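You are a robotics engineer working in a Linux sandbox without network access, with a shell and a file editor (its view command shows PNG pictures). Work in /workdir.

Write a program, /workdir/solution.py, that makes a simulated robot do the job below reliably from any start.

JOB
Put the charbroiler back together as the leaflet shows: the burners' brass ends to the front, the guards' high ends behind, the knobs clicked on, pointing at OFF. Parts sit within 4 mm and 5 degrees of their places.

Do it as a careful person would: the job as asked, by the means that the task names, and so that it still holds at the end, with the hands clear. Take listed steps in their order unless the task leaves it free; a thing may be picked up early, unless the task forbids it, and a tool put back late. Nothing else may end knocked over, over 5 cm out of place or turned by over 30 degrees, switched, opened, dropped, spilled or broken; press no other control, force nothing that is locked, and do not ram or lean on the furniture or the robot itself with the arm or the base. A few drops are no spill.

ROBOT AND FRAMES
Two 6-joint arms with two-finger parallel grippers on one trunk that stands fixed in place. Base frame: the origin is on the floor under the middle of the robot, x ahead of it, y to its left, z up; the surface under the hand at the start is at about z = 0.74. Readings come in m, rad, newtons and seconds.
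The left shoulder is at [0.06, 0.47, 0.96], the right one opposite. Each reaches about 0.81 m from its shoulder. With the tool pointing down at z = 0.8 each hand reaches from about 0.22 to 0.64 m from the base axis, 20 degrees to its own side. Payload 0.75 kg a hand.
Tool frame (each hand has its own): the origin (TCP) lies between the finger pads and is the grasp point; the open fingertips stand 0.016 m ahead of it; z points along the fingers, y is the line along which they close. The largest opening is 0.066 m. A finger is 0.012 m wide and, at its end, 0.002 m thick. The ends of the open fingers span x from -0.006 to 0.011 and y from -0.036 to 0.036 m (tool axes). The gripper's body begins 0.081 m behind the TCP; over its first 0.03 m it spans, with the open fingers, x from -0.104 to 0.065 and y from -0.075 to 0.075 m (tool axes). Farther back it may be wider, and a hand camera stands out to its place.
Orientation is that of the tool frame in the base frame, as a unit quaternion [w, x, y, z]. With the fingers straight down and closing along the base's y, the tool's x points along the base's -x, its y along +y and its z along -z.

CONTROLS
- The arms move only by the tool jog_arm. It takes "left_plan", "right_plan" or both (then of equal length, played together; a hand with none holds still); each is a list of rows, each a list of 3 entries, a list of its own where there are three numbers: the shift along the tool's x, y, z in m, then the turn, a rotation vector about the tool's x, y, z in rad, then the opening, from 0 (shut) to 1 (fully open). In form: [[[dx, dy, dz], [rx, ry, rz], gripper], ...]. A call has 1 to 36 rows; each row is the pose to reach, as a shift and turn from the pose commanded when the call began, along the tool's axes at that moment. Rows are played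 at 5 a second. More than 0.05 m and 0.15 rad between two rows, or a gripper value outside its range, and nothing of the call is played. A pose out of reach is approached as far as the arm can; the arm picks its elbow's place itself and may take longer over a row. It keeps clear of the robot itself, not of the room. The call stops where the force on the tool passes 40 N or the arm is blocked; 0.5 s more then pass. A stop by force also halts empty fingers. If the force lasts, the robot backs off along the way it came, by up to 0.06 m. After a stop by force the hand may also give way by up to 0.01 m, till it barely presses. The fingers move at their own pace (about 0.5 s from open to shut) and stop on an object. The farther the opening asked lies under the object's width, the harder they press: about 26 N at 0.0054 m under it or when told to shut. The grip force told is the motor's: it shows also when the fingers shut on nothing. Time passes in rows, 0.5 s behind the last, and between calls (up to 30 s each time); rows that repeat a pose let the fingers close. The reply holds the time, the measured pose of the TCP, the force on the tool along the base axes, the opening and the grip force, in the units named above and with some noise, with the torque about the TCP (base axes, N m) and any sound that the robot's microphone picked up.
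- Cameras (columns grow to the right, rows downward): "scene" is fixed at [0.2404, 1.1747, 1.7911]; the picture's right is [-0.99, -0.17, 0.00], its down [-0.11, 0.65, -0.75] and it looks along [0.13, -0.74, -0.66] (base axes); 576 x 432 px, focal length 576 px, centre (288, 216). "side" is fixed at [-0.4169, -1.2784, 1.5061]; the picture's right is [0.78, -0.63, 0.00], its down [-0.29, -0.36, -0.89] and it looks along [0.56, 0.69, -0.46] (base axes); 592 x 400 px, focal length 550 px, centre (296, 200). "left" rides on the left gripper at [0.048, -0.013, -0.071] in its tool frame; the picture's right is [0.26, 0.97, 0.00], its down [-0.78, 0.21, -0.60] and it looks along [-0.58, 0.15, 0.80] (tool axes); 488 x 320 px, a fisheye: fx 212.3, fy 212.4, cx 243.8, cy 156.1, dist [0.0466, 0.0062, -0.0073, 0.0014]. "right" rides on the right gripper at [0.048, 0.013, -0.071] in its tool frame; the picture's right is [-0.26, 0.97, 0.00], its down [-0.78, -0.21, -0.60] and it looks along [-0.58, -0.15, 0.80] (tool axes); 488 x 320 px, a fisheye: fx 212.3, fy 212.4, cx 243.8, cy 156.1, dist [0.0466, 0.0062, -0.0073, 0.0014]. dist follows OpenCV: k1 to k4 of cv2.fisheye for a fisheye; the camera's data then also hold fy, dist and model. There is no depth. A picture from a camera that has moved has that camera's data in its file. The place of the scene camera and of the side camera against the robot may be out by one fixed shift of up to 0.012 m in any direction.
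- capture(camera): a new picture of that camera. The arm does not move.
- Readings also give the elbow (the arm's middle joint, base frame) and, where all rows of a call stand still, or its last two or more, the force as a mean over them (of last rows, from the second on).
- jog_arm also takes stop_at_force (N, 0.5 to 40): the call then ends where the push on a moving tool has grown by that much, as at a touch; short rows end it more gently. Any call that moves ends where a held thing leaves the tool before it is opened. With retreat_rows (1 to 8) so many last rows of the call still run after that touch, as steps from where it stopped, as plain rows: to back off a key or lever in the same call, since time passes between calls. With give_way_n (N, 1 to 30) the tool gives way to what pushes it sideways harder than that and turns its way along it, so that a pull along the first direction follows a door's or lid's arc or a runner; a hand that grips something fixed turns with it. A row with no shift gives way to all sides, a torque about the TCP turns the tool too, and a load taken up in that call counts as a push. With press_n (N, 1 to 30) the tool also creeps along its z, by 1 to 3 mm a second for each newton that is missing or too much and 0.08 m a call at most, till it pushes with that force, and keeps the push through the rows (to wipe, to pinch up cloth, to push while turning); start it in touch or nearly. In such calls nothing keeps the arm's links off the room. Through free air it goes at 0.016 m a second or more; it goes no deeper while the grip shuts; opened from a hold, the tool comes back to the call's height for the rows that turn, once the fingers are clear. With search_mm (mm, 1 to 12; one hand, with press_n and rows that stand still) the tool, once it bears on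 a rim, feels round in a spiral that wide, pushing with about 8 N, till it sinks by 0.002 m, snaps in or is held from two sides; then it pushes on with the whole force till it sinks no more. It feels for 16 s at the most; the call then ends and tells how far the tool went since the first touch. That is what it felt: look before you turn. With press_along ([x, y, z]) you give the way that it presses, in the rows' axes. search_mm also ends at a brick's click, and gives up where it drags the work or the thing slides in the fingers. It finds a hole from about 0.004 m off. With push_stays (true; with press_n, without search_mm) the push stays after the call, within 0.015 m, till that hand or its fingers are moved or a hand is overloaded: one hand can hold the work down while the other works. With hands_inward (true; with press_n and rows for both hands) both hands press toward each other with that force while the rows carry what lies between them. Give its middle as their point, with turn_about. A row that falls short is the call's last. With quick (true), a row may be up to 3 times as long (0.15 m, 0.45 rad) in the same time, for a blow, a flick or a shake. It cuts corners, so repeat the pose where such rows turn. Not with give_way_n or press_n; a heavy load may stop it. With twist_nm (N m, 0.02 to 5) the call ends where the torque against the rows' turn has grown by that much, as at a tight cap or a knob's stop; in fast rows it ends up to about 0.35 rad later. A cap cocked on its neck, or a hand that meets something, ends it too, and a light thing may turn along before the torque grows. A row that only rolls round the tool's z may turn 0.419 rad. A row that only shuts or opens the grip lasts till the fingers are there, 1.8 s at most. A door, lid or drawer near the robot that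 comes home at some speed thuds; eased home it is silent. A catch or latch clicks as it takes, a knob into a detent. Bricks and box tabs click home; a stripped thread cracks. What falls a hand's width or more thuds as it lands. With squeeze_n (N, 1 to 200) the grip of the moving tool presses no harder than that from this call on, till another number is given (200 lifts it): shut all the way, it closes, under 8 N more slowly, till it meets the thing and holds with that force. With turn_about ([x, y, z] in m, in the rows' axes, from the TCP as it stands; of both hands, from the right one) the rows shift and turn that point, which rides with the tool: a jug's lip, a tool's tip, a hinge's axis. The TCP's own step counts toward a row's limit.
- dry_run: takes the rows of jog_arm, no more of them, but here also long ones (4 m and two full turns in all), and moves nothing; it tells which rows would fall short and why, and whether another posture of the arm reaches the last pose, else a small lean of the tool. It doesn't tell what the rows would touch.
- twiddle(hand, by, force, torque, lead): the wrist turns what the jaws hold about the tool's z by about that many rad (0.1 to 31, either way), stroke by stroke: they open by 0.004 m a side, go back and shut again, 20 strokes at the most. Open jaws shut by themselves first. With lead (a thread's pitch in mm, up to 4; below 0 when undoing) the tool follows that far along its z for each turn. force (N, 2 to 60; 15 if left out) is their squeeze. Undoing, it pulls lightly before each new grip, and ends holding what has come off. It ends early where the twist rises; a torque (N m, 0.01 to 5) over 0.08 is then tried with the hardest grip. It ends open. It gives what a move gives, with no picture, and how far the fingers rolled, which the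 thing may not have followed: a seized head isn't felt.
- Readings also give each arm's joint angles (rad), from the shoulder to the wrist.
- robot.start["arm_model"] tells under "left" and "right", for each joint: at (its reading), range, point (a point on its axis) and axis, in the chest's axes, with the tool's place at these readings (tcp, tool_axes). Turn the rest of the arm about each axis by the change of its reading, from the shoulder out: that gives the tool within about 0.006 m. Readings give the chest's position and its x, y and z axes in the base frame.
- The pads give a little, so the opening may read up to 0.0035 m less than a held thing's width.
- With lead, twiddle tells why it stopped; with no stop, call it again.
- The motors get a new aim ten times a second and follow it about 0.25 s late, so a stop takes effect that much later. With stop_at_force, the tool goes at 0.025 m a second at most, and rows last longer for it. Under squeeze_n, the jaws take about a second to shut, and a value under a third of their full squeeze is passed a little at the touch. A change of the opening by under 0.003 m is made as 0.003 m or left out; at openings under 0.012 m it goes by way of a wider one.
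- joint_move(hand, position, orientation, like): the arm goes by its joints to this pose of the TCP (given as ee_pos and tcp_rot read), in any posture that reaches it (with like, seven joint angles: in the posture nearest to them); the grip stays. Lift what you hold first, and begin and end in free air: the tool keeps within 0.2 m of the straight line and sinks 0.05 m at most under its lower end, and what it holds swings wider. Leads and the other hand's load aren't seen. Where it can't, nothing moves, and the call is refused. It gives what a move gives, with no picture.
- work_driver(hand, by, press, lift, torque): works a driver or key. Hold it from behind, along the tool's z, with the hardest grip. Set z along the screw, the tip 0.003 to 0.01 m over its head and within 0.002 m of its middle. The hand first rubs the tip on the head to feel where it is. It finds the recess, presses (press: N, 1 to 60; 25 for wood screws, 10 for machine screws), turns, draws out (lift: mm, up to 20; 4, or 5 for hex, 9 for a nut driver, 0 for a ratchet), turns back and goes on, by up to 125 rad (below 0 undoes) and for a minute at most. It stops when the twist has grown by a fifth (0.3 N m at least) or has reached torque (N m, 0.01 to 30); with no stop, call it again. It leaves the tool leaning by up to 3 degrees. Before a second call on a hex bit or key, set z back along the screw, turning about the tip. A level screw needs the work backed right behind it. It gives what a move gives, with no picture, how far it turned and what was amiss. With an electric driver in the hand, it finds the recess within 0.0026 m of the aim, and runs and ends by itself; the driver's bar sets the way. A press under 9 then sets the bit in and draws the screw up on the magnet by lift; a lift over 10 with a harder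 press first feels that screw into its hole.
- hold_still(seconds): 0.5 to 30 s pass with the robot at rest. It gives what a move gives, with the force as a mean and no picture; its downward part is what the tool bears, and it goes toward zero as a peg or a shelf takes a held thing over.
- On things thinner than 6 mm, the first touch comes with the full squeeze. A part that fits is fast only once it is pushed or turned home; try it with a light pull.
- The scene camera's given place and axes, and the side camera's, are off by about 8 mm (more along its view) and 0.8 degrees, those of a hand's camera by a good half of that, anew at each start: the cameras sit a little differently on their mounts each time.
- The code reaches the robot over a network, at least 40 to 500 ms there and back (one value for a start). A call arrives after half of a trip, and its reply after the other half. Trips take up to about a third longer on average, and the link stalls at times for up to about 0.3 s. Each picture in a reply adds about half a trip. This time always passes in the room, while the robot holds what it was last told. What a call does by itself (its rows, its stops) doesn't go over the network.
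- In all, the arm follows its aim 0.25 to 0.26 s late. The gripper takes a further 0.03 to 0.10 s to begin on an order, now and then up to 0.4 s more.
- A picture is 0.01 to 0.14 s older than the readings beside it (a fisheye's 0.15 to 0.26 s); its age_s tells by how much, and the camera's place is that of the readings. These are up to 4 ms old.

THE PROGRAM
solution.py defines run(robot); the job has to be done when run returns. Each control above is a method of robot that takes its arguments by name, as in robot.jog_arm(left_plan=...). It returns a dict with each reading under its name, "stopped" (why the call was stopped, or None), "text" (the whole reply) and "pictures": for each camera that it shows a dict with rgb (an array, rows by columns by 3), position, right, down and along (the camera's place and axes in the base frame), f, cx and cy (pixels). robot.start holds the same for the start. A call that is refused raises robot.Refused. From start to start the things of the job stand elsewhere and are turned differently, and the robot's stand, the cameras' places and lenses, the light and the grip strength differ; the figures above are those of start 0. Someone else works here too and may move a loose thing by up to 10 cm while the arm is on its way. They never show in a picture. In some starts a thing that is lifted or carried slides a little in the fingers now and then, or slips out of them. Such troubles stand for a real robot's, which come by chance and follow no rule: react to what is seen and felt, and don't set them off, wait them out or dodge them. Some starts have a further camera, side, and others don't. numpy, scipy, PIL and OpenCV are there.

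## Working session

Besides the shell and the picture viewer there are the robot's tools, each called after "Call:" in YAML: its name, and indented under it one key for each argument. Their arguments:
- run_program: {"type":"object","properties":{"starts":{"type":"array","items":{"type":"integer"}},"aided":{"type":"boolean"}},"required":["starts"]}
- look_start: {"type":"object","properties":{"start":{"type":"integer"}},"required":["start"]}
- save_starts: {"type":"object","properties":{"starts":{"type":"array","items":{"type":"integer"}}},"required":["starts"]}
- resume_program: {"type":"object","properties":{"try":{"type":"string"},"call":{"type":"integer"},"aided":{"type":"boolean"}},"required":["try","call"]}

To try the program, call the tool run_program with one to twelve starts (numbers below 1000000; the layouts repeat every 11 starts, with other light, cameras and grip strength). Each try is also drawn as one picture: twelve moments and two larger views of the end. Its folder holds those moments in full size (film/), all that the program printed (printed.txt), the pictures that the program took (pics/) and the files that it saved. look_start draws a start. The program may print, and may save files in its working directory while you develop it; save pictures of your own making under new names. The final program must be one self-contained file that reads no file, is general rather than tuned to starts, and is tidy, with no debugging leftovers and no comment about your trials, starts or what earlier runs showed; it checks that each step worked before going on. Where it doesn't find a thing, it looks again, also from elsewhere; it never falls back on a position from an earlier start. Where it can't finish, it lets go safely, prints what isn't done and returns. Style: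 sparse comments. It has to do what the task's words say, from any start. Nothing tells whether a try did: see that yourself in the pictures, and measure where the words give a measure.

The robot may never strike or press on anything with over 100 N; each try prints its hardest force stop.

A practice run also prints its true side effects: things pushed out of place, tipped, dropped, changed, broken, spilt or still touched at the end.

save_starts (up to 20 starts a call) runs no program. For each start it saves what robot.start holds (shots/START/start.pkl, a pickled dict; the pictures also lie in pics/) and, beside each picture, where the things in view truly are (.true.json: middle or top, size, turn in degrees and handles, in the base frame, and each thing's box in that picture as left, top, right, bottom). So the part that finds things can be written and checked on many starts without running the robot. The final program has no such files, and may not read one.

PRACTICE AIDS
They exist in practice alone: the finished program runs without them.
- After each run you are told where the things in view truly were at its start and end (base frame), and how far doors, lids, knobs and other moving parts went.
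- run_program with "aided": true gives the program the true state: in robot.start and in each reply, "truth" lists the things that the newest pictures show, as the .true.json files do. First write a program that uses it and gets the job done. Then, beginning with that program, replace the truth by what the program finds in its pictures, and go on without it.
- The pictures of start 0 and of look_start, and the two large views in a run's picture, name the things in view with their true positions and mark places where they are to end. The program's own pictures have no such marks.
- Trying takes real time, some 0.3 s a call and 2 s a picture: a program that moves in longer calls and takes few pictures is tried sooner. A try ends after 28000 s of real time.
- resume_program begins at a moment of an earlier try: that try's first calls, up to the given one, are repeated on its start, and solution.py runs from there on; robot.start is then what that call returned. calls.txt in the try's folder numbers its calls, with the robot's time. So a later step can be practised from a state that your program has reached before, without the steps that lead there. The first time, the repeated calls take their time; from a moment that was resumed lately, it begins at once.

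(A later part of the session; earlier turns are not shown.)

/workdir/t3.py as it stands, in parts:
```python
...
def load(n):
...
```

View /workdir/runs/053_start112/film.png

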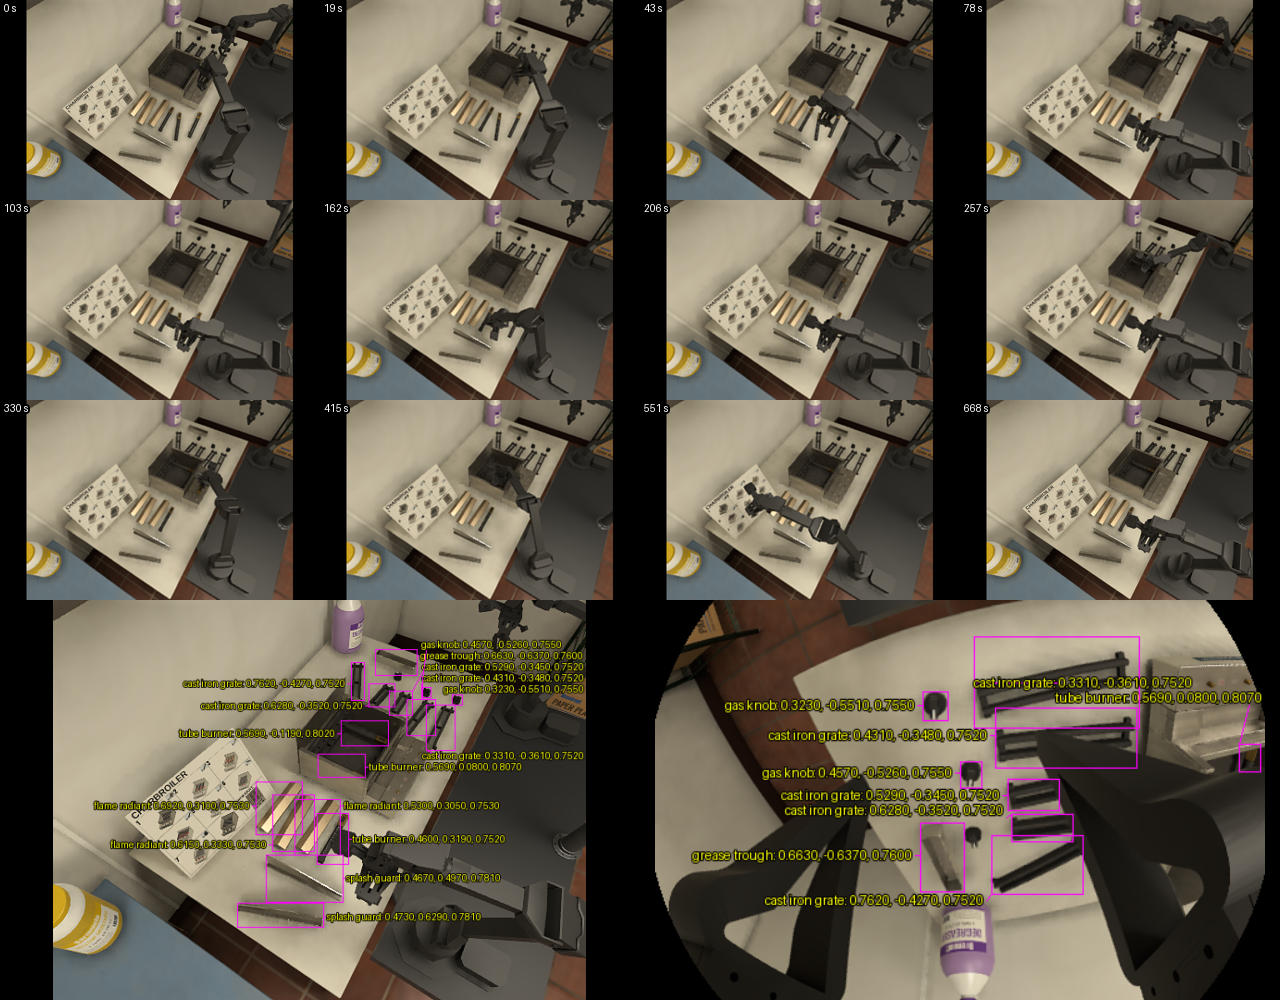

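```bash
cd /workdir && awk '$1>=118 && $1<=171' runs/053_start112/log.txt | cut -c1-210; python3 - <<'E'
import pickle
D=pickle.load(open('runs/053_start112/dump.pkl','rb'))
for d in D:
    if 140<d['n']<190 or d['n']>243:
        print(d['n'],[(t['centre'],t['yaw'],t.get('tilt'),t.get('foot_top_z')) for t in d['truth'] or [] if t['name']=='tube burner' and abs(t['centre'][1]-.08)<.04])
E
```

```text
 118 fingers 0.0 -> 22.8 F29 moved [ 0.1  0.3  0.  -0.1  0.  -0. ]
 119   creep err [-0.8 -0.7  0.2] [-0.3  0.1  0. ]
 120   creep err [ 1.3  0.3 -0.7] [-0.4 -0.3 -0.1]
 121 look body n0 s0.00 dtool [0. 0. 0. 0. 0. 0.] | load s0.56/3 d[-0.1  0.1  0.7  1.6 -0.2 -0.4] true-mine [-0.8 -1.   0.5] yaw 0.0
 121 PLAN burner [274. 256. 788.] cost 17.5 4.6s seat 1 l p-23 r9 o-12 w24 t0 z0 op7.0 h50 | l p-24 r7 o-23 w24 t0 z0 op7.0 h50 | l p-24 r7 o-23 w24 t0 z22 op2.5 h24
 124 look body n743 s0.55 dtool [-0.9  0.1  0.8  0.  -0.   0. ] | load s0.53/3 d[ 0.4  0.   0.5 -1.1 -0.2  0.8] | x-1.1 y-2.2,-3.3 z50.3,49.8 true-mine [0.3 0.3 1.4] yaw 0.3
 126   creep err [-1.2  0.7 -0.1] [-0.1  0.3 -0.1]
 127 look body n407 s0.51 dtool [-0.2  0.1  0.1  0.1 -0.1 -0. ] | load s0.55/3 d[ 0.   0.  -0.  -0.4  0.1 -0. ] | x-0.6 y-1.0,-0.9 z8.7,9.2 true-mine [-0.2  0.5  1.6] yaw -0.0
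 128   creep err [0.5 0.4 0.1] [ 0.1  0.2 -0.2]
 130   creep err [-0.2 -0.1 -1.3] [-0.2 -0.5 -0.1]
 131   creep err [-0.3  1.9  0.4] [ 0.1 -0.   0.1]
 132 look body n921 s0.54 dtool [-0.1  0.3 -0.2 -0.1  0.1 -0. ]
 132 measure burner True n198 s0.62 d [-1.4  0.5  0.   0.   0.  -0.1] true-mine [ 0.7 -0.2  0.5] yaw 0.1
 132 PLAN burner [361. -20. 820.] cost 14.2 4.0s seat 1 l p-24 r7 o-23 w24 t0 z0 op7.0 h50 | l p-24 r7 o-23 w24 t0 z22 op2.5 h24
 135 look body n909 s0.51 dtool [ 0.1 -0.2  0.1 -0.  -0.1 -0. ]
 135 measure burner True n219 s0.67 d [ 0.2 -0.3  0.   0.   0.   0.1] true-mine [0.5 0.1 0.5] yaw -0.1
 136   creep err [-1.1  1.4 -0.5] [0.4 0.1 0. ]
 137 look body n709 s0.51 dtool [ 0.1  0.   0.6 -0.  -0.   0. ]
 137 measure burner True n249 s0.58 d [-0.4 -0.2  0.   0.   0.  -0.1] true-mine [0.8 0.2 0.5] yaw -0.0
 138   creep err [-0.6 -0.3 -0.4] [ 0.1 -0.2  0. ]
 140   creep err [-0.1 -0.  -0.4] [ 0.5  0.1 -0.3]
 141 fingers 0.0 -> 22.8 F30 moved [ 0.1  0.4 -0.1 -0.1  0.  -0.3]
 142   creep err [ 1.2  0.1 -0.2] [0.1 0.2 0. ]
 143   creep err [-0.4  0.5 -1.7] [ 0.1 -0.  -0.5]
 144 look body n709 s0.54 dtool [-0.3 -0.2  0.1 -0.  -0.1  0. ] | load s0.47/12 d[-0.1 -0.2  0.1  0.1  0.4  0.3] true-mine [0.7 0.5 0.8] yaw -0.1
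 144 PLAN burner [359. -20. 868.] cost 12.5 2.9s seat 1 l p-24 r7 o-23 w24 t0 z22 op2.5 h24
 144 slow route 8.5
 147 look body n215 s0.61 dtool [ 0.4  0.2 -0.2 -0.1 -0.   0.1] | load s0.36/12 d[ 0.3  0.2 -0.   0.5  0.7 -0.5] | x-1.8 y-0.3,0.2 z25.3,21.6 true-mine [0.8 0.1 0.2] yaw -0.1
 148   creep err [-0.8 -0.7 -1.3] [ 0.3 -0.3  0.1]
 149 look body n205 s0.57 dtool [-0.2 -0.1  0.1  0.   0.  -0. ] | load s0.39/3 d[-0.3  0.   0.5 -0.  -0.3  0. ] | x-3.1 y-0.9,-0.6 z21.1,14.4 true-mine [ 0.9 -0.2 -0. ] yaw -0.1
 150   creep err [-0.4 -0.7 -2.6] [0.6 0.1 0.2]
 151   creep err [-4.5 -3.9  3.1] [ 0.1 -0.3  0.1]
 155   creep err [-1.6 -0.  -3.2] [ 0.4 -0.1 -0.5]
 156   creep err [-1.  -0.6  2.3] [-0.2  0.1 -0.2]
 157 look body n241 s0.64 dtool [ 0.1  0.1  0.1 -0.   0.   0. ] | load s0.33/12 d[ 0.3  0.1 -0.3  3.9  8.7 -2.1] | x-2.5 y-2.3,0.6 z14.9,-15.7 true-mine [ 0.9 -0.1  0.3] yaw 1.2
 158   creep err [-3.  -2.9 -0. ] [ 0.1 -0.2 -0.6]
 159   creep err [-2.7  0.7 -0.6] [-0.   0.4  0.5]
 160 look body n240 s0.65 dtool [-0.   0.1 -0.  -0.  -0.   0. ] | load s0.34/3 d[-0.1 -0.1  0.4  1.5  0.2 -0.3] | x-1.6 y0.4,0.2 z13.6,-16.5 true-mine [ 1.  -0.5  0.4] yaw 1.0
 164   creep err [1.6 0.3 2.7] [ 0.2 -0.2  0.4]
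 165 look body n234 s0.61 dtool [ 0.  -0.2 -0.   0.1  0.  -0. ] | load s0.36/3 d[-0.5  0.3  0.5  2.   0.3 -0.7] | x-0.9 y-0.2,-0.1 z36.3,7.2 true-mine [ 0.4 -0.5  0.2] yaw 1.0
 166 look body n230 s0.62 dtool [-0.  -0.  -0.1  0.  -0.   0. ] | load s0.38/3 d[-0.   0.1  0.   0.2  0.  -0.2] | x-0.9 y-0.3,0.0 z36.3,7.3 true-mine [-0.6 -0.5  1.1] yaw 0.9
 166 TROUBLE a burner has swung in the fingers
 167   creep err [-0.7  0.6 -2.7] [-0.1  0.1 -0.1]
 167 PLAN burner [569.  72. 875.] cost inf 0.1s seat None 
 167 PLAN burner [569.  72. 875.] cost inf 0.1s seat None 
 167 PLAN burner [569.  72. 875.] cost inf 0.1s seat None 
 167 PLAN burner [569.  72. 875.] cost inf 0.1s seat None 
 168   creep err [-0.  -0.6  0.5] [ 0.   0.2 -0.2]
 170   creep err [ 0.   1.5 -1.2] [-0.2  0.1  0. ]
 171 look body n587 s0.60 dtool [-0.3  0.1  0.  -0.  -0.1  0. ]
 171 measure burner False n175 s0.19 d [0. 0. 0. 0. 0. 0.] true-mine [ -0.8   3.2 -25.3] yaw 0.2
 171 TROUBLE a burner is not where it was set down
144 []
147 [([0.569, 0.081, 0.847], -90.0, 1, [0.833, 0.861])]
149 [([0.568, 0.08, 0.841], -90.0, 2, [0.825, 0.858])]
157 [([0.57, 0.081, 0.823], -88.0, 11, [0.794, 0.851])]
160 [([0.571, 0.082, 0.822], -89.0, 11, [0.794, 0.85])]
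165 [([0.571, 0.082, 0.845], -89.0, 11, [0.818, 0.873])]
166 [([0.57, 0.082, 0.846], -89.0, 11, [0.818, 0.873])]
171 [([0.569, 0.08, 0.807], -90.0, 34, [0.79, 0.823])]
175 [([0.569, 0.08, 0.807], -90.0, 34, [0.79, 0.823])]
177 [([0.569, 0.08, 0.807], -90.0, 34, [0.79, 0.823])]
179 [([0.569, 0.08, 0.807], -90.0, 34, [0.79, 0.823])]
181 [([0.569, 0.08, 0.807], -90.0, 34, [0.79, 0.823])]
183 [([0.569, 0.08, 0.807], -90.0, 34, [0.79, 0.823])]
187 [([0.569, 0.08, 0.807], -90.0, 34, [0.79, 0.823])]
189 [([0.569, 0.08, 0.807], -90.0, 34, [0.79, 0.823])]
244 [([0.569, 0.08, 0.807], -90.0, 34, [0.79, 0.823])]
246 [([0.569, 0.08, 0.807], -90.0, 34, [0.79, 0.823])]
```

```bash
cd /workdir && sed -n 1,235p src/g_plan.py
```

```text
# ---------------------------------------------------------------- planning

def strain(q):
    """How awkward postures are: stretched out, or near a joint's limit."""
    near = np.maximum(1 - np.minimum(q - LOWEST, HIGHEST - q) / (0.3, 0.2, 0.3, 0.3, 0.45, 0.3), 0)
    stretched = np.maximum(ELBOW_SET + 0.95 - q[..., 2], 0) / 0.4
    return np.where(allowed(q, -0.06), 2 * (near ** 2).sum(-1) + 3 * stretched ** 2, np.inf)


class Stance:
    """One way to have a part at a spot: by which arm and grasp, how wide the fingers open there
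    and how far above it the hand moves freely."""

    def __init__(self, spot, pose, arm, grasp, width):
        self.spot, self.pose, self.arm, self.grasp, self.width = spot, pose, arm, grasp, width
        self.opening = self.hover = None
        self.leeway = [0, 0]

    def find_leeway(self, bench):
        """How far the hand has room and strength to pitch its load either way."""
        arm = self.arm
        for k, side in enumerate(SIDES):
            for pitch in side * np.array([1, 2, 3, 4.5, 6]) * DEG:
                q = arm.joints(self.pose @ frame(2 * MM * UP, ry(pitch)) @ self.grasp)
                feasible = allowed(q, 0.04) and (arm.can_lift(q) or abs(pitch) < 2.5 * DEG)
                if not feasible or bench.room(arm, q, self.width, arm.part, reach=MM) < -MM:
                    break
                self.leeway[k] = pitch

    def eased(self, pose):
        """The given pose of the load, but for its roll and any swing that the hand cannot undo."""
        slip = self.grasp @ self.arm.held
        pitch = untwist(inv(self.pose) @ pose @ inv(slip))[4]
        return pose @ frame(R=ry(np.clip(pitch, *self.leeway) - pitch) @ rx(untwist(slip)[3]))

    def approach(self, kind, height):
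        """The part's pose on its way down to here."""
        berth = self.spot.axes @ kind.berths[self.spot.seat] if self.spot.seat is not None and height > 26 * MM else 0
        return shifted(self.pose, height * UP + berth)

    def rate(self, bench, part, slack):
        """Works out opening and hover, and tells how risky the stance is. With slack the hand may graze things."""
        arm, tool, seated = self.arm, self.pose @ self.grasp, self.spot.seat is not None
        postures = arm.joints(np.array([shifted(tool, h * MM * way_out(tool)) for h in (0, 12, 30)]))
        if not allowed(postures).all():
            return np.inf
        margin = 0.5 * MM - slack
        for gap in np.array([2.5, 3.5, 5] if part.kind is GRATE else [2.5, 3.5, 5, 7]) * MM:
            opening, room = min(self.width + 2 * gap, FULL_OPENING), gap
            for k, q in enumerate(postures):
                room = min(room, bench.room(arm, q, opening, part, reach=room) + (2.5 * MM if k == 0 else 0))
                if room <= margin:
                    break
            if room <= margin:
                break
            margin, self.opening = room, opening
        if self.opening is None:
            return np.inf
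        raised = self.pose[2, 3] - self.spot.pose[2, 3]
        need = 6 * MM if seated else bench.gap(carry(self.pose, part.kind.points) + 12 * MM * UP, part, 8 * MM) - 2 * MM
        for hover in (part.kind.gates[0] + 14 * MM - raised if seated else 50 * MM) + np.arange(7) * 12 * MM:
            q = arm.joints(self.approach(part.kind, hover) @ self.grasp)
            if allowed(q) and bench.room(arm, q, self.opening, part, inv(self.grasp), 7 * MM) > need - slack:
                self.hover = hover
                stranded = seated and part.kind is BURNER and effort(postures[0], part.kind.weight) > arm.stall - 0.003
                return (max(4 * MM - margin, 0) / (2 * MM)) ** 2 + 2.5 * stranded
        return np.inf


class Spot:
    """A place where a part may rest, with the cost of each way to lie there, arm and grasp."""

    def __init__(self, bench, weight, pose, ways, grasps, widths, seat=None):
        self.arms, self.pose, self.grasps, self.widths, self.seat = bench.arms, pose, grasps, widths, seat
        self.poses, self.axes = np.array([pose @ T for T, _ in ways]), bench.body[:3, :3]
        tools = self.poses[:, None] @ grasps
        own = np.array([np.broadcast_to(cost, len(grasps)) for _, cost in ways])
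        own = np.where(self.blocked(bench.body, tools), np.inf, own)
        postures = np.stack([arm.joints(tools) for arm in self.arms], 1)
        self.cost = strain(postures) + own[:, None]
        self.least = self.cost.min(0)
        self.postures = np.take_along_axis(postures, self.cost.argmin(0)[None, ..., None], 0)[0]
        self.weak = effort(self.postures, weight) > np.array([[arm.stall - 0.002] for arm in self.arms])
        self.stances = {}

    def leg(self, onward):
        """Costs of carrying the part on from here. An arm too weak to lift it can only reach farther out,
        and has little height for turning it round."""
        change = onward.postures - self.postures
        rise = np.maximum(-change[..., 1], 0)
        stuck = (rise > 0.07) | (self.pose[2, 3] < TABLE + 0.02)
        toil = np.where(stuck, np.inf, 1 + (rise / 0.025) ** 2 + 5 * (np.abs(change[..., 5]) > 2.8))
        return self.least + onward.least + (change[..., 5] / 4) ** 2 + np.where(self.weak, toil, 0)

    @staticmethod
    def blocked(body, tools):
        """A quick test for a hand in the robot's stand or in a side of the firebox."""
        corners = np.c_[HAND_CORNERS, np.ones(len(HAND_CORNERS))].T
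        x, y, z = np.moveaxis((tools @ corners)[..., :3, :], -2, 0)
        stand = (x < STAND[0] + 10 * MM) & (np.abs(y) < STAND[1]) & (z < STAND[2] + 10 * MM)
        x, y, z = np.moveaxis((inv(body) @ tools @ corners)[..., :3, :], -2, 0) / MM
        wall = (np.abs(x) < 135) & (np.abs(y) > INNER - 2) & (np.abs(y) < OUTER + 2) & (z < WALL_TOP + 2)
        return (stand | wall).any(-1)

    def stance(self, bench, part, slack, arm, grasp):
        """The best stance for an arm and grasp, or None if checking it has changed its cost."""
        key = self.cost[:, arm, grasp].argmin(), arm, grasp
        if key not in self.stances:
            self.stances[key] = Stance(self, self.poses[key[0]], self.arms[arm], self.grasps[grasp], self.widths[grasp])
            risk = self.stances[key].rate(bench, part, slack)
            if risk:
                self.cost[key] += risk
                self.least[arm, grasp] = self.cost[:, arm, grasp].min()
                return None
        return self.stances[key]


class Plan:
    """The cheapest way to bring a part to one of the given seats, directly or by way of a resting place.
    Without seats, the cheapest way to set it down."""
    RELAY, LIMIT = 2.5, 25

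    def __init__(self, bench, part, seats, slack=0.0):
        self.bench, self.part = bench, part
        kind, arms = part.kind, bench.arms
        holder = next((arm for arm in arms if arm.part is part), None)
        grasps, widths, costs = kind.grasps, kind.widths, kind.grasp_costs
        if holder:
            grasps, widths = np.array([inv(holder.held), *grasps]), np.r_[holder.width, widths]
            costs = np.r_[0, costs]
        shunned = {False: np.zeros((len(arms), len(grasps))), True: np.zeros((len(arms), len(grasps)))}
        for arm, grasp, seating in part.spoilt:
            alike = norm((grasps - grasp)[:, :3] / (0.5, 0.5, 0.5, 20 * MM), axis=(1, 2)) < 1
            for key in shunned if seating is None else [seating]:
                shunned[key][arms.index(arm)] += 3 * alike
        spot = lambda pose, ways, seat=None: Spot(bench, kind.weight, pose, ways, grasps, widths, seat)
        touch = carry(kind.grasps[len(kind.grasps) // 2], FINGERTIP)[2] + 4 * MM
        start = spot(part.pose, [(rolled(t, touch), self.tilt_cost(t, widths)) for t in kind.tilts])
        if holder:
            start.least[:] = np.inf
            start.least[arms.index(holder), 0] = 0
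            start.postures[:], start.weak[:] = holder.q, not holder.can_lift(holder.q)
        ends = [spot(bench.body @ kind.seats[k], self.ways_in(grasps), k) for k in seats]
        relays = [spot(pose, [(np.eye(4), self.RELAY / 2 + cost)]) for pose, cost in self.shelves() if kind.upright is kind]
        if holder and part.home is not None:
            relays.append(spot(part.home, [(np.eye(4), self.RELAY)]))
        routes = [(start, end) for end in ends or relays] + [(start, relay, end) for relay in relays for end in ends]
        self.cost, self.steps = np.inf, []
        queue = [(0, k) for k in range(len(routes))]
        while queue:
            spots = routes[queue[0][1]]
            legs = [a.leg(b) + costs + shunned[b.seat is not None] for a, b in zip(spots, spots[1:])]
            cost = sum(leg.min() for leg in legs)
            if cost > self.LIMIT + 6 * slack / MM:
                heapq.heappop(queue)
            elif cost > queue[0][0]:
                heapq.heapreplace(queue, (cost, queue[0][1]))
            else:
                choices = [np.unravel_index(leg.argmin(), leg.shape) for leg in legs]
                wanted = [(s, c) for k, c in enumerate(choices) for s in spots[k:k + 2]][bool(holder):]
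                if all(s.stance(bench, part, slack, *c) for s, c in wanted[::-1]):
                    self.cost, self.steps = cost, [s.stance(bench, part, slack, *c) for s, c in wanted]
                    break

    @staticmethod
    def tilt_cost(tilt, widths):
        return np.where(widths * abs(tilt) > 13 * MM, np.inf, (tilt * (widths + 40 * MM) / (11 * MM)) ** 2)

    def ways_in(self, grasps):
        """Ways to lie over a seat when let go. A knob is best pushed on by an upright hand."""
        kind, ways = self.part.kind, []
        for turn, (roll, shift, height) in itertools.product(kind.turns, kind.askew):
            T = frame((0, shift, 0), rx(roll)) @ turn
            cost = (roll / (9 * DEG)) ** 2 + (height / (10 * MM)) ** 2 + (height > 7 * MM) + (kind is KNOB) * 16 * grasps[:, 2, 0] ** 2
            ways.append((shifted(T, (height - carry(T, kind.shape.corners)[:, 2].min()) * UP), cost))
        return ways

    def shelves(self):
        kind = self.part.kind
        places = both_ways((50,) if kind is KNOB else (0, 35, 70))
        for y, yaw in itertools.product(places, range(0, 360, 90) if kind is KNOB else (90, 270)):
            pose = self.bench.body @ flat(kind.shelf, y * MM, yaw * DEG, LEDGE * MM)
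            if self.bench.gap(carry(pose, kind.points) + 4 * MM * UP, self.part, 4 * MM) > 2 * MM:
                yield pose, (y / 70) ** 2 / 2


class Rake:
    """A way to draw a part that lies too far off, too near, or close by the firebox. Lengthwise it is gripped, if the hand reaches so far.
    Sideways the fingertips are set behind an edge of it: open ones keep it straight, shut ones reach farther."""
    OPEN = [(56 * MM, 0, offset) for offset in (0, -15, 15)]
    SHUT = [(0, yaw, offset) for offset in (0, -40, 40, -80, 80) for yaw in (0, -20, 20)]

    def __init__(self, bench, part, berth):
        self.bench, self.part, self.daring, start = bench, part, berth < 0, part.pose
        self.arm = min(bench.arms, key=lambda arm: norm(arm.shoulder - start[:3, 3]))
        self.spare, self.need = min(self.gap(start) - MM, berth), self.awkward(start)
        swinging = part.kind is GRATE and (self.need > 0.15 or start[0, 3] < 0.26 or self.daring)
        sideways = [self.across, self.swing] if swinging else [self.across]
        if any(draw(start) for draw in sideways[::-1 if part.balks % 2 else 1]):
            return
        for draw, length in itertools.product(sideways, sorted(both_ways(range(3, 37, 3)), key=abs)):
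            way = [start @ frame((0.01 * k * np.sign(length), 0, 0)) for k in range(abs(length) + 1)]
            near = self.awkward(way[-1]) < min(0.02, self.need - 0.01)
            if all(map(self.free, way)) and (near or draw(way[-1])) and self.tow(way):
                return
        self.tools = []

    def gap(self, place):
        return self.bench.gap(carry(place, self.part.kind.points) + 2 * MM * UP, self.part, 14 * MM)

    def free(self, place):
        aside = np.abs(np.array([place[1, 3], self.part.pose[1, 3]]) - self.bench.body[1, 3])
        return aside[0] < max(aside[1] + 0.01, 0.55) and self.gap(place) > self.spare

    def awkward(self, place):
        far = norm((place[:3, 3] - self.arm.shoulder)[:2]) - (0.42 if self.part.kind is GRATE else 0.55)
        cramped = 0.09 - BODY.distance(carry(inv(self.bench.body), place[None, :3, 3] + 0.11 * UP))[0]
        return max(far, 0) + max(0.31 - place[0, 3], 0) + max(cramped, 0)

    def extended(self, start, step, count=60):
        """The places that repeating a step leads through, as long as they are free and ever handier."""
        way = [start]
        while len(way) < count and self.awkward(way[-1] @ step) < self.awkward(way[-1]) and self.free(way[-1] @ step):
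            way.append(way[-1] @ step)
        return way

    def swing(self, start):
        """Draws one end of a grate round the other by its tab, which holds however far the fingers lean."""
        holds, least, self.opening = GRATE.tows, np.inf, GRATE.tow_opening
        for end, side, flip in itertools.product(SIDES, repeat=3):
            pivot = frame((-end * GRATE_FOOT * MM, 0, 0))
            way = self.extended(start, pivot @ frame(R=rz(side * 3 * DEG)) @ inv(pivot), 18)[:-2]
            if len(way) > 10 and self.awkward(way[-1]) < self.need - 0.025 and self.gap(way[-1]) > 13 * MM:
```

```bash
cd /workdir && ps aux --sort=-%cpu | head -4 | cut -c1-150; df -h /workdir | tail -1; grep -n "knob\|TROUBLE" runs/053_start116/log.txt | tail -22 | cut -c1-200; awk '$1>=800' runs/053_start116/log.txt | grep "load s" | cut -c1-220 | tail -16; ls -la --time-style=full-iso runs/053_start1*/log.txt | cut -c30-120
```

```text
USER       PID %CPU %MEM    VSZ   RSS TTY      STAT START   TIME COMMAND
root     15523  0.7  0.0      0     0 ?        I    07:51   2:08 [kdamond.0]
root         1  0.6  0.3  69340 15924 ?        S<Ll Dec27   7:38 /process_api --firecracker-init --addr 0.0.0.0:2024 --max-ws-buffer-size 32768 --bloc
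/dev/vda        252G   19G   63G  23% /
616: 775 measure knob True n195 s0.73 d [-0.6 -0.4  0.   0.   0.   9.2] true-mine [-0.9 -0.9 -0.3] yaw 0.5
619: 777 measure knob True n211 s0.76 d [-0.  -0.1  0.   0.   0.   0.6] true-mine [-0.8 -0.8 -0.3] yaw -0.1
626: 783 PLAN knob [ 377. -576.  792.] cost 0.1 0.1s seat 2 r p1 r0 o1 w11 t0 z0 op7.0 h25
645: 818 measure knob True n214 s0.55 d [ 0.1 -0.2  0.7 -0.1 -0.2 -2.1] true-mine [ 1.2 -0.1  0.5] yaw -0.8
646: 818 SITS knob [ 0.1 -0.2  0.   0.   0.  -2.1] true-mine [ 1.2 -0.1  1.2] yaw -0.8
647: 818 PLAN knob [ 453. -535.  740.] cost 0.1 0.1s seat 0 r p0 r0 o0 w11 t0 z0 op7.0 h50 | r p0 r0 o0 w11 t0 z0 op7.0 h25
649: 821 measure knob True n217 s0.74 d [ 0.  -0.6  0.   0.   0.   9.7] true: none near
652: 823 measure knob True n231 s0.75 d [ 0.1 -0.   0.   0.   0.  -0.2] true: none near
659: 832 PLAN knob [ 455. -536.  792.] cost 0.1 0.1s seat 0 r p-0 r0 o-0 w11 t0 z0 op7.0 h25
668: 846 measure knob True n197 s0.66 d [ 0.4  0.1  0.5 -0.5 -0.7 -0.6] true: none near
669: 846 SITS knob [ 0.4  0.1  0.   0.   0.  -0.6] true: none near
670: 846 PLAN knob [ 236. -510.  740.] cost 3.9 0.3s seat 1 r p24 r0 o-0 w11 t0 z0 op5.0 h50 | r p24 r0 o-0 w11 t0 z0 op7.0 h50 | l p0 r0 o0 w11 t0 z0 op7.0 h50 | l p0 r0 o0 w11 t0 z0 op7.0 h25
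672: 850 measure knob True n136 s0.78 d [ 0.9  0.6  0.   0.   0.  -1.8] true-mine [-1.   0.3 -0.3] yaw -1.0
675: 852 measure knob True n138 s0.76 d [-0.2 -0.1  0.   0.   0.  -0.4] true-mine [-0.9  0.4 -0.3] yaw -0.6
682: 859 PLAN knob [ 237. -511.  789.] cost 3.5 0.2s seat 1 r p25 r-0 o-0 w11 t0 z0 op7.0 h50 | l p0 r0 o0 w11 t0 z0 op7.0 h50 | l p0 r0 o0 w11 t0 z0 op7.0 h25
690: 870 measure knob True n139 s0.69 d [-0.3  0.9  0.   0.   0.   1.1] true-mine [0.7 0.2 0.2] yaw -1.1
691: 870 PLAN knob [294.  30. 820.] cost 0.1 0.2s seat 1 l p0 r0 o0 w11 t0 z0 op7.0 h50 | l p0 r0 o0 w11 t0 z0 op7.0 h25
693: 874 measure knob True n171 s0.66 d [-0.2 -0.6  0.   0.   0.  -2. ] true-mine [0.9 0.8 0.2] yaw 0.8
696: 876 measure knob True n179 s0.63 d [ 0.3 -0.2  0.   0.   0.   0.8] true-mine [0.6 1.  0.2] yaw 0.0
703: 883 PLAN knob [294.  28. 871.] cost 0.1 0.1s seat 1 l p1 r0 o-1 w11 t0 z0 op7.0 h25
718: 899 measure knob True n200 s0.71 d [-0.1 -0.2  0.2 -0.2  0.5 -0.7] true-mine [ 1.2 -0.7  1. ] yaw 0.7
719: 899 SITS knob [-0.1 -0.2  0.   0.   0.  -0.7] true-mine [ 1.4 -0.6  1.2] yaw 0.7
 810 look body n369 s0.60 dtool [ 0.2 -0.   0.2  0.   0.  -0. ] | load s0.63/3 d[ 0.   0.  -0.1  0.1  0.1  0. ] | x0.4 y-0.6,-0.8 z11.5,12.0 true-mine [ 1.1  0.4 -0.6] yaw 0.2
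 812 look body n294 s0.55 dtool [-0.5  0.1  0.  -0.  -0.1  0. ] | load s0.55/3 d[ 0.1  0.  -0.9 -0.5  0.5 -0.1] | x0.4 y0.8,-1.4 z1.9,1.7 true-mine [ 0.8 -0.  -0.6] yaw 0.3
 832 look body n53 s0.59 dtool [0. 0. 0. 0. 0. 0.] | load s0.75/3 d[-0.5 -0.2 -0.5  0.5  0.2  0. ] true: none near
 834 look body n284 s0.70 dtool [ 0.2  0.2 -0.3  0.   0.  -0.1] | load s0.58/12 d[ 0.1  0.1  0.3 -0.3  0.2  0.1] | x-1.7 y-3.9,-4.3 z23.1,22.9 true: none near
 838 look body n276 s0.71 dtool [ 0.1 -0.   0.1 -0.   0.  -0.1] | load s0.58/3 d[ 0.  -0.   0.1 -0.2  0.3 -0. ] | x0.0 y0.4,0.3 z13.8,13.9 true: none near
 840 look body n264 s0.67 dtool [-0.1 -0.  -0.1  0.  -0.  -0. ] | load s0.53/3 d[-0.1 -0.  -0.1 -0.4 -0.2 -0.1] | x1.0 y0.4,0.3 z1.4,1.3 true: none near
 859 look body n0 s0.00 dtool [0. 0. 0. 0. 0. 0.] | load s0.81/3 d[ 0.2 -0.1 -0.4  0.   0.1 -0.1] true-mine [-0.9 -0.  -0.4] yaw 0.7
 861 look body n316 s0.72 dtool [ 0.  -0.2 -0.   0.1  0.  -0. ] | load s0.79/3 d[-0.2  0.1 -0.1 -0.2 -0.2 -0. ] | x3.4 y1.8,2.0 z54.5,54.5 true-mine [-0.   0.2 -0.3] yaw -0.2
 865 look body n278 s0.68 dtool [-0.1 -0.2  0.1  0.   0.   0. ] | load s0.73/3 d[ 0.1  0.1 -0.2  0.  -0.1  0. ] | x-1.6 y-0.2,-0.1 z9.5,9.0 true-mine [ 0.8  0.3 -0. ] yaw -0.2
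 883 look body n478 s0.62 dtool [ 0.3 -0.  -0.1  0.1 -0.   0.1] | load s0.63/3 d[-0.3  0.1  0.   0.   0.   0.1] true-mine [0.7 1.5 1. ] yaw 0.2
 885 look body n460 s0.60 dtool [-0.2  0.4  0.2 -0.1  0.  -0. ] | load s0.68/3 d[ 0.1  0.  -0.2 -0.2  0.5 -0. ] | x-0.2 y2.0,2.1 z25.1,24.7 true-mine [ 1.3 -0.9  0.3] yaw -0.1
 888 look body n458 s0.58 dtool [-0.1  0.1  0.1  0.  -0.  -0.1] | load s0.70/3 d[-0.1  0.  -0.   0.2  0.2  0. ] | x-0.1 y-0.8,-0.9 z13.8,13.3 true-mine [ 1.1 -1.   0.7] yaw 0.1
 889 look body n463 s0.60 dtool [-0.1 -0.1  0.   0.   0.   0. ] | load s0.66/3 d[-0.   0.   0.  -0.1  0.1 -0. ] | x0.0 y-0.8,-0.9 z13.8,13.2 true-mine [ 1.  -1.   0.7] yaw 0.1
 890 look body n460 s0.61 dtool [-0.  -0.1 -0.1  0.  -0.   0. ] | load s0.68/3 d[-0.   0.   0.2  0.1 -0.  -0. ] | x0.1 y-0.9,-1.0 z13.6,13.1 true-mine [ 0.9 -0.9  0.9] yaw 0.2
 891 look body n457 s0.59 dtool [ 0.  -0.1  0.   0.  -0.   0. ] | load s0.69/3 d[ 0.1 -0.  -0.  -0.  -0.1  0. ] | x0.1 y-0.9,-1.0 z13.6,13.1 true-mine [ 1.  -0.8  0.8] yaw 0.2
 893 look body n439 s0.59 dtool [ 0.2  0.3  0.  -0.   0.1  0. ] | load s0.63/3 d[ 0.1 -0.  -0.3  0.  -0.   0. ] | x-0.0 y0.1,0.1 z0.5,-0.0 true-mine [ 1.1 -0.8  0.9] yaw 0.1
3 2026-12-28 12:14:41.549728876 +0000 runs/053_start110/log.txt
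5 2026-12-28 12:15:26.373726863 +0000 runs/053_start111/log.txt
8 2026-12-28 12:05:37.625753303 +0000 runs/053_start112/log.txt
3 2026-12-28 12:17:59.833719971 +0000 runs/053_start113/log.txt
9 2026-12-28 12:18:16.873719206 +0000 runs/053_start114/log.txt
9 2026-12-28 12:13:19.817732546 +0000 runs/053_start115/log.txt
3 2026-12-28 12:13:59.165730779 +0000 runs/053_start116/log.txt
4 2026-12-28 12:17:48.694810929 +0000 runs/053_start117/log.txt
8 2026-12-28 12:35:08.109673792 +0000 runs/053_start118/log.txt
6 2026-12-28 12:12:35.205734550 +0000 runs/053_start119/log.txt
1 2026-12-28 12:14:47.001728631 +0000 runs/053_start120/log.txt
7 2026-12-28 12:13:38.621731702 +0000 runs/053_start121/log.txt
```

```bash
cd /workdir && grep -n "def creep" -A32 src/e_arm.py; grep -n "def joints" -A10 src/e_arm.py; grep -h "TROUBLE\|search near" runs/053_start118/log.txt runs/053_start114/log.txt runs/053_start113/log.txt| cut -c1-200
```

```text
327:    def creep(self, goal, point=None, upright=1.0, tolerance=np.inf, touching=False):
328-        """A short exact move that brings a point of the hand or its load to where the goal has it."""
329-        point = goal[:3, 3] if point is None else point
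330-        for _ in range(4):
331-            q = self.trimmed(goal, point, upright)
332-            if (q == self.q).all():
333-                return
334-            self.move([q], SLOW, touching)
335-            miss = untwist(inv(frame(point)) @ self.tool() @ inv(goal) @ frame(point))
336-            if norm(miss * (1, 1, upright / 2, 0.02, 0.02, 0.1)) < tolerance:
337-                return
173:    def joints(self, tools):
174-        end = self.mount @ twist(self.errors[11:]) @ twist(self.local) @ inv(self.mount)
175-        return unchain(inv(self.base(self.errors)) @ tools @ inv(end)) - self.errors[5:11]
176-
177-    def forearm(self, q):
178-        elbow, wrist = carry(self.base(self.errors), chain(q + self.errors[5:11])[1])
179-        return np.linspace(elbow, wrist, 9)
180-
181-    def camera_cov(self):
182-        H = self.slopes(self.q, self.errors)
183-        return H @ self.cov @ H.T + self.SCATTER
 304 search near [('burner0', array([358., -27., 820.]), True, 'true-mine [-11.3   1.9   0.7] yaw -98.9')]
 348 search near [('burner0', array([358.,  75., 820.]), True, 'true-mine [ 0.6 10.6  0.7] yaw -179.5')]
 388 search near [('burner0', array([357., -25., 820.]), True, 'true-mine [12.1 -2.   0.7] yaw 80.2')]
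 430 search near [('burner0', array([359.,  75., 820.]), True, 'true-mine [  1.  -13.    0.7] yaw 0.3')]
 536 TROUBLE a radiant is not where it was seen
 547 search near [('radiant', array([522., 356., 740.]), True, 'true-mine [ 1.5 -0.4 -0.4] yaw -0.1')]
 618 TROUBLE a radiant is not where it was seen
 630 search near [('radiant', array([729., 389., 740.]), True, 'true-mine [ 2.2  0.2 -0.4] yaw 0.2')]
 986 TROUBLE a grate is not where it was seen
 998 search near [('grate', array([ 723., -333.,  740.]), True, 'true-mine [1.7 2.4 0.2] yaw 0.3')]
1181 TROUBLE a guard caught on its wall
 205 TROUBLE a burner slipped out of the fingers
 225 search near [('burner0', array([363., -66., 820.]), True, 'true-mine [ -0.5 -12.9   0.7] yaw 0.4')]
 496 TROUBLE a grate slipped out of the fingers
 509 search near [('grate', array([ 443., -404.,  740.]), True, 'true-mine [-0.3  0.1  0.2] yaw -0.4')]
 113 TROUBLE a burner is not where it was seen
 125 search near [('burner0', array([388., 300., 740.]), True, 'true-mine [ -0.4 -11.9   0.2] yaw -0.1')]
```

```bash
cd /workdir && awk '$1>=205 && $1<=440' runs/053_start118/log.txt | grep -v "creep err\|look body\|fingers" | cut -c1-200 | head -50; python3 - <<'E'
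import pickle
D=pickle.load(open('runs/053_start118/dump.pkl','rb')); last=None
for d in D:
    if d['n']<440:
        r=[(t['centre'],t['yaw'],t.get('tilt')) for t in d['truth'] or [] if t['name']=='tube burner' and t.get('tilt',0)>20]
        if r!=last and r: print(d['n'],r)
        last=r
E
```

```text
 265 search 1 found; missing {} [('burner', array([450., 364.]), 'true-mine [  2.4 -12.    0.2] yaw -0.5')]
 265 PLAN burner0 [450. 364. 740.] cost 7.9 0.7s seat 1 l p-7 r-26 o-0 w24 t0 z0 op3.5 h50 | l p-7 r-26 o-0 w24 t-68 z10 op3.5 h59
 269 measure burner True n165 s0.64 d [ 1.   0.1  0.   0.   0.  -0.1] true-mine [  1.4 -12.1   0.2] yaw -0.4
 271 measure burner True n189 s0.61 d [0.5 0.1 0.  0.  0.  0.4] true-mine [  0.8 -12.2   0.2] yaw -0.8
 278 PLAN burner0 [444. 366. 785.] cost 6.4 0.1s seat 1 l p-7 r-25 o-1 w24 t-68 z10 op3.5 h59
 304 search 0 found; missing {'burner': 1} []
 304 search near [('burner0', array([358., -27., 820.]), True, 'true-mine [-11.3   1.9   0.7] yaw -98.9')]
 304 PLAN burner0 [358. -26. 820.] cost 8.0 0.3s seat 3 r p-14 r26 o0 w24 t0 z0 op3.5 h50 | r p-14 r26 o0 w24 t-68 z10 op3.5 h59
 307 measure burner True n166 s0.67 d [-1.4  1.6  0.   0.   0.  -0.2] true-mine [-10.3   0.4   0.7] yaw -98.7
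 309 measure burner True n176 s0.61 d [ 0.2 -0.   0.   0.   0.  -0. ] true-mine [-10.5   0.4   0.7] yaw -98.6
 319 PLAN burner0 [354. -29. 866.] cost 6.1 0.1s seat 3 r p-14 r25 o0 w24 t-68 z10 op3.5 h59
 348 search near [('burner0', array([358.,  75., 820.]), True, 'true-mine [ 0.6 10.6  0.7] yaw -179.5')]
 348 PLAN burner0 [358.  75. 820.] cost 7.8 0.3s seat 1 l p-7 r-26 o-0 w24 t0 z0 op3.5 h50 | l p-7 r-26 o-0 w24 t-68 z10 op3.5 h59
 352 measure burner True n155 s0.59 d [ 0.4 -0.   0.   0.   0.   0. ] true-mine [ 0.4 10.8  0.7] yaw -179.5
 354 measure burner True n172 s0.54 d [0.1 0.4 0.  0.  0.  0.3] true-mine [ 0.3 10.4  0.7] yaw -179.8
 364 PLAN burner0 [356.  74. 868.] cost 6.2 0.1s seat 1 l p-7 r-26 o1 w24 t-68 z10 op3.5 h59
 388 search near [('burner0', array([357., -25., 820.]), True, 'true-mine [12.1 -2.   0.7] yaw 80.2')]
 388 PLAN burner0 [357. -25. 820.] cost 7.9 0.1s seat 3 r p-14 r26 o0 w24 t0 z0 op3.5 h50 | r p-14 r26 o0 w24 t-68 z10 op3.5 h59
 391 measure burner True n178 s0.68 d [-0.8  1.8  0.   0.   0.  -0.4] true-mine [13.  -3.2  0.7] yaw 80.8
 393 measure burner True n184 s0.58 d [-0.1 -0.2  0.   0.   0.   0.3] true-mine [13.1 -3.   0.7] yaw 80.5
 403 PLAN burner0 [357. -26. 874.] cost 6.2 0.1s seat 3 r p-15 r25 o0 w24 t-68 z10 op3.5 h59
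 430 search near [('burner0', array([359.,  75., 820.]), True, 'true-mine [  1.  -13.    0.7] yaw 0.3')]
 430 PLAN burner [359.  75. 820.] cost 5.0 2.7s seat 2 l p22 r20 o-24 w24 t0 z0 op3.5 h50 | l p22 r20 o-24 w24 t0 z6 op2.5 h40
 434 measure burner True n215 s0.59 d [0.  0.4 0.  0.  0.  0. ] true-mine [ 0.7 -1.2  0.5] yaw 0.1
 436 measure burner True n265 s0.51 d [0.1 0.1 0.  0.  0.  0.3] true-mine [ 0.6 -1.3  0.5] yaw -0.2
280 [([0.362, -0.02, 0.895], 0.0, 68)]
283 [([0.363, -0.021, 0.843], -2.0, 68)]
291 [([0.363, -0.023, 0.832], -99.0, 90)]
319 [([0.361, -0.023, 0.877], -129.0, 90)]
322 [([0.367, 0.079, 0.891], 180.0, 159)]
324 [([0.364, 0.079, 0.84], -180.0, 159)]
334 [([0.363, 0.079, 0.832], 180.0, 180)]
364 [([0.361, 0.078, 0.881], 180.0, 180)]
366 [([0.365, -0.018, 0.895], 178.0, 112)]
368 [([0.363, -0.02, 0.842], 178.0, 112)]
375 [([0.362, -0.021, 0.832], 80.0, 90)]
403 [([0.364, -0.02, 0.885], -17.0, 89)]
406 [([0.365, 0.082, 0.896], 0.0, 22)]
409 [([0.363, 0.079, 0.843], 0.0, 22)]
```

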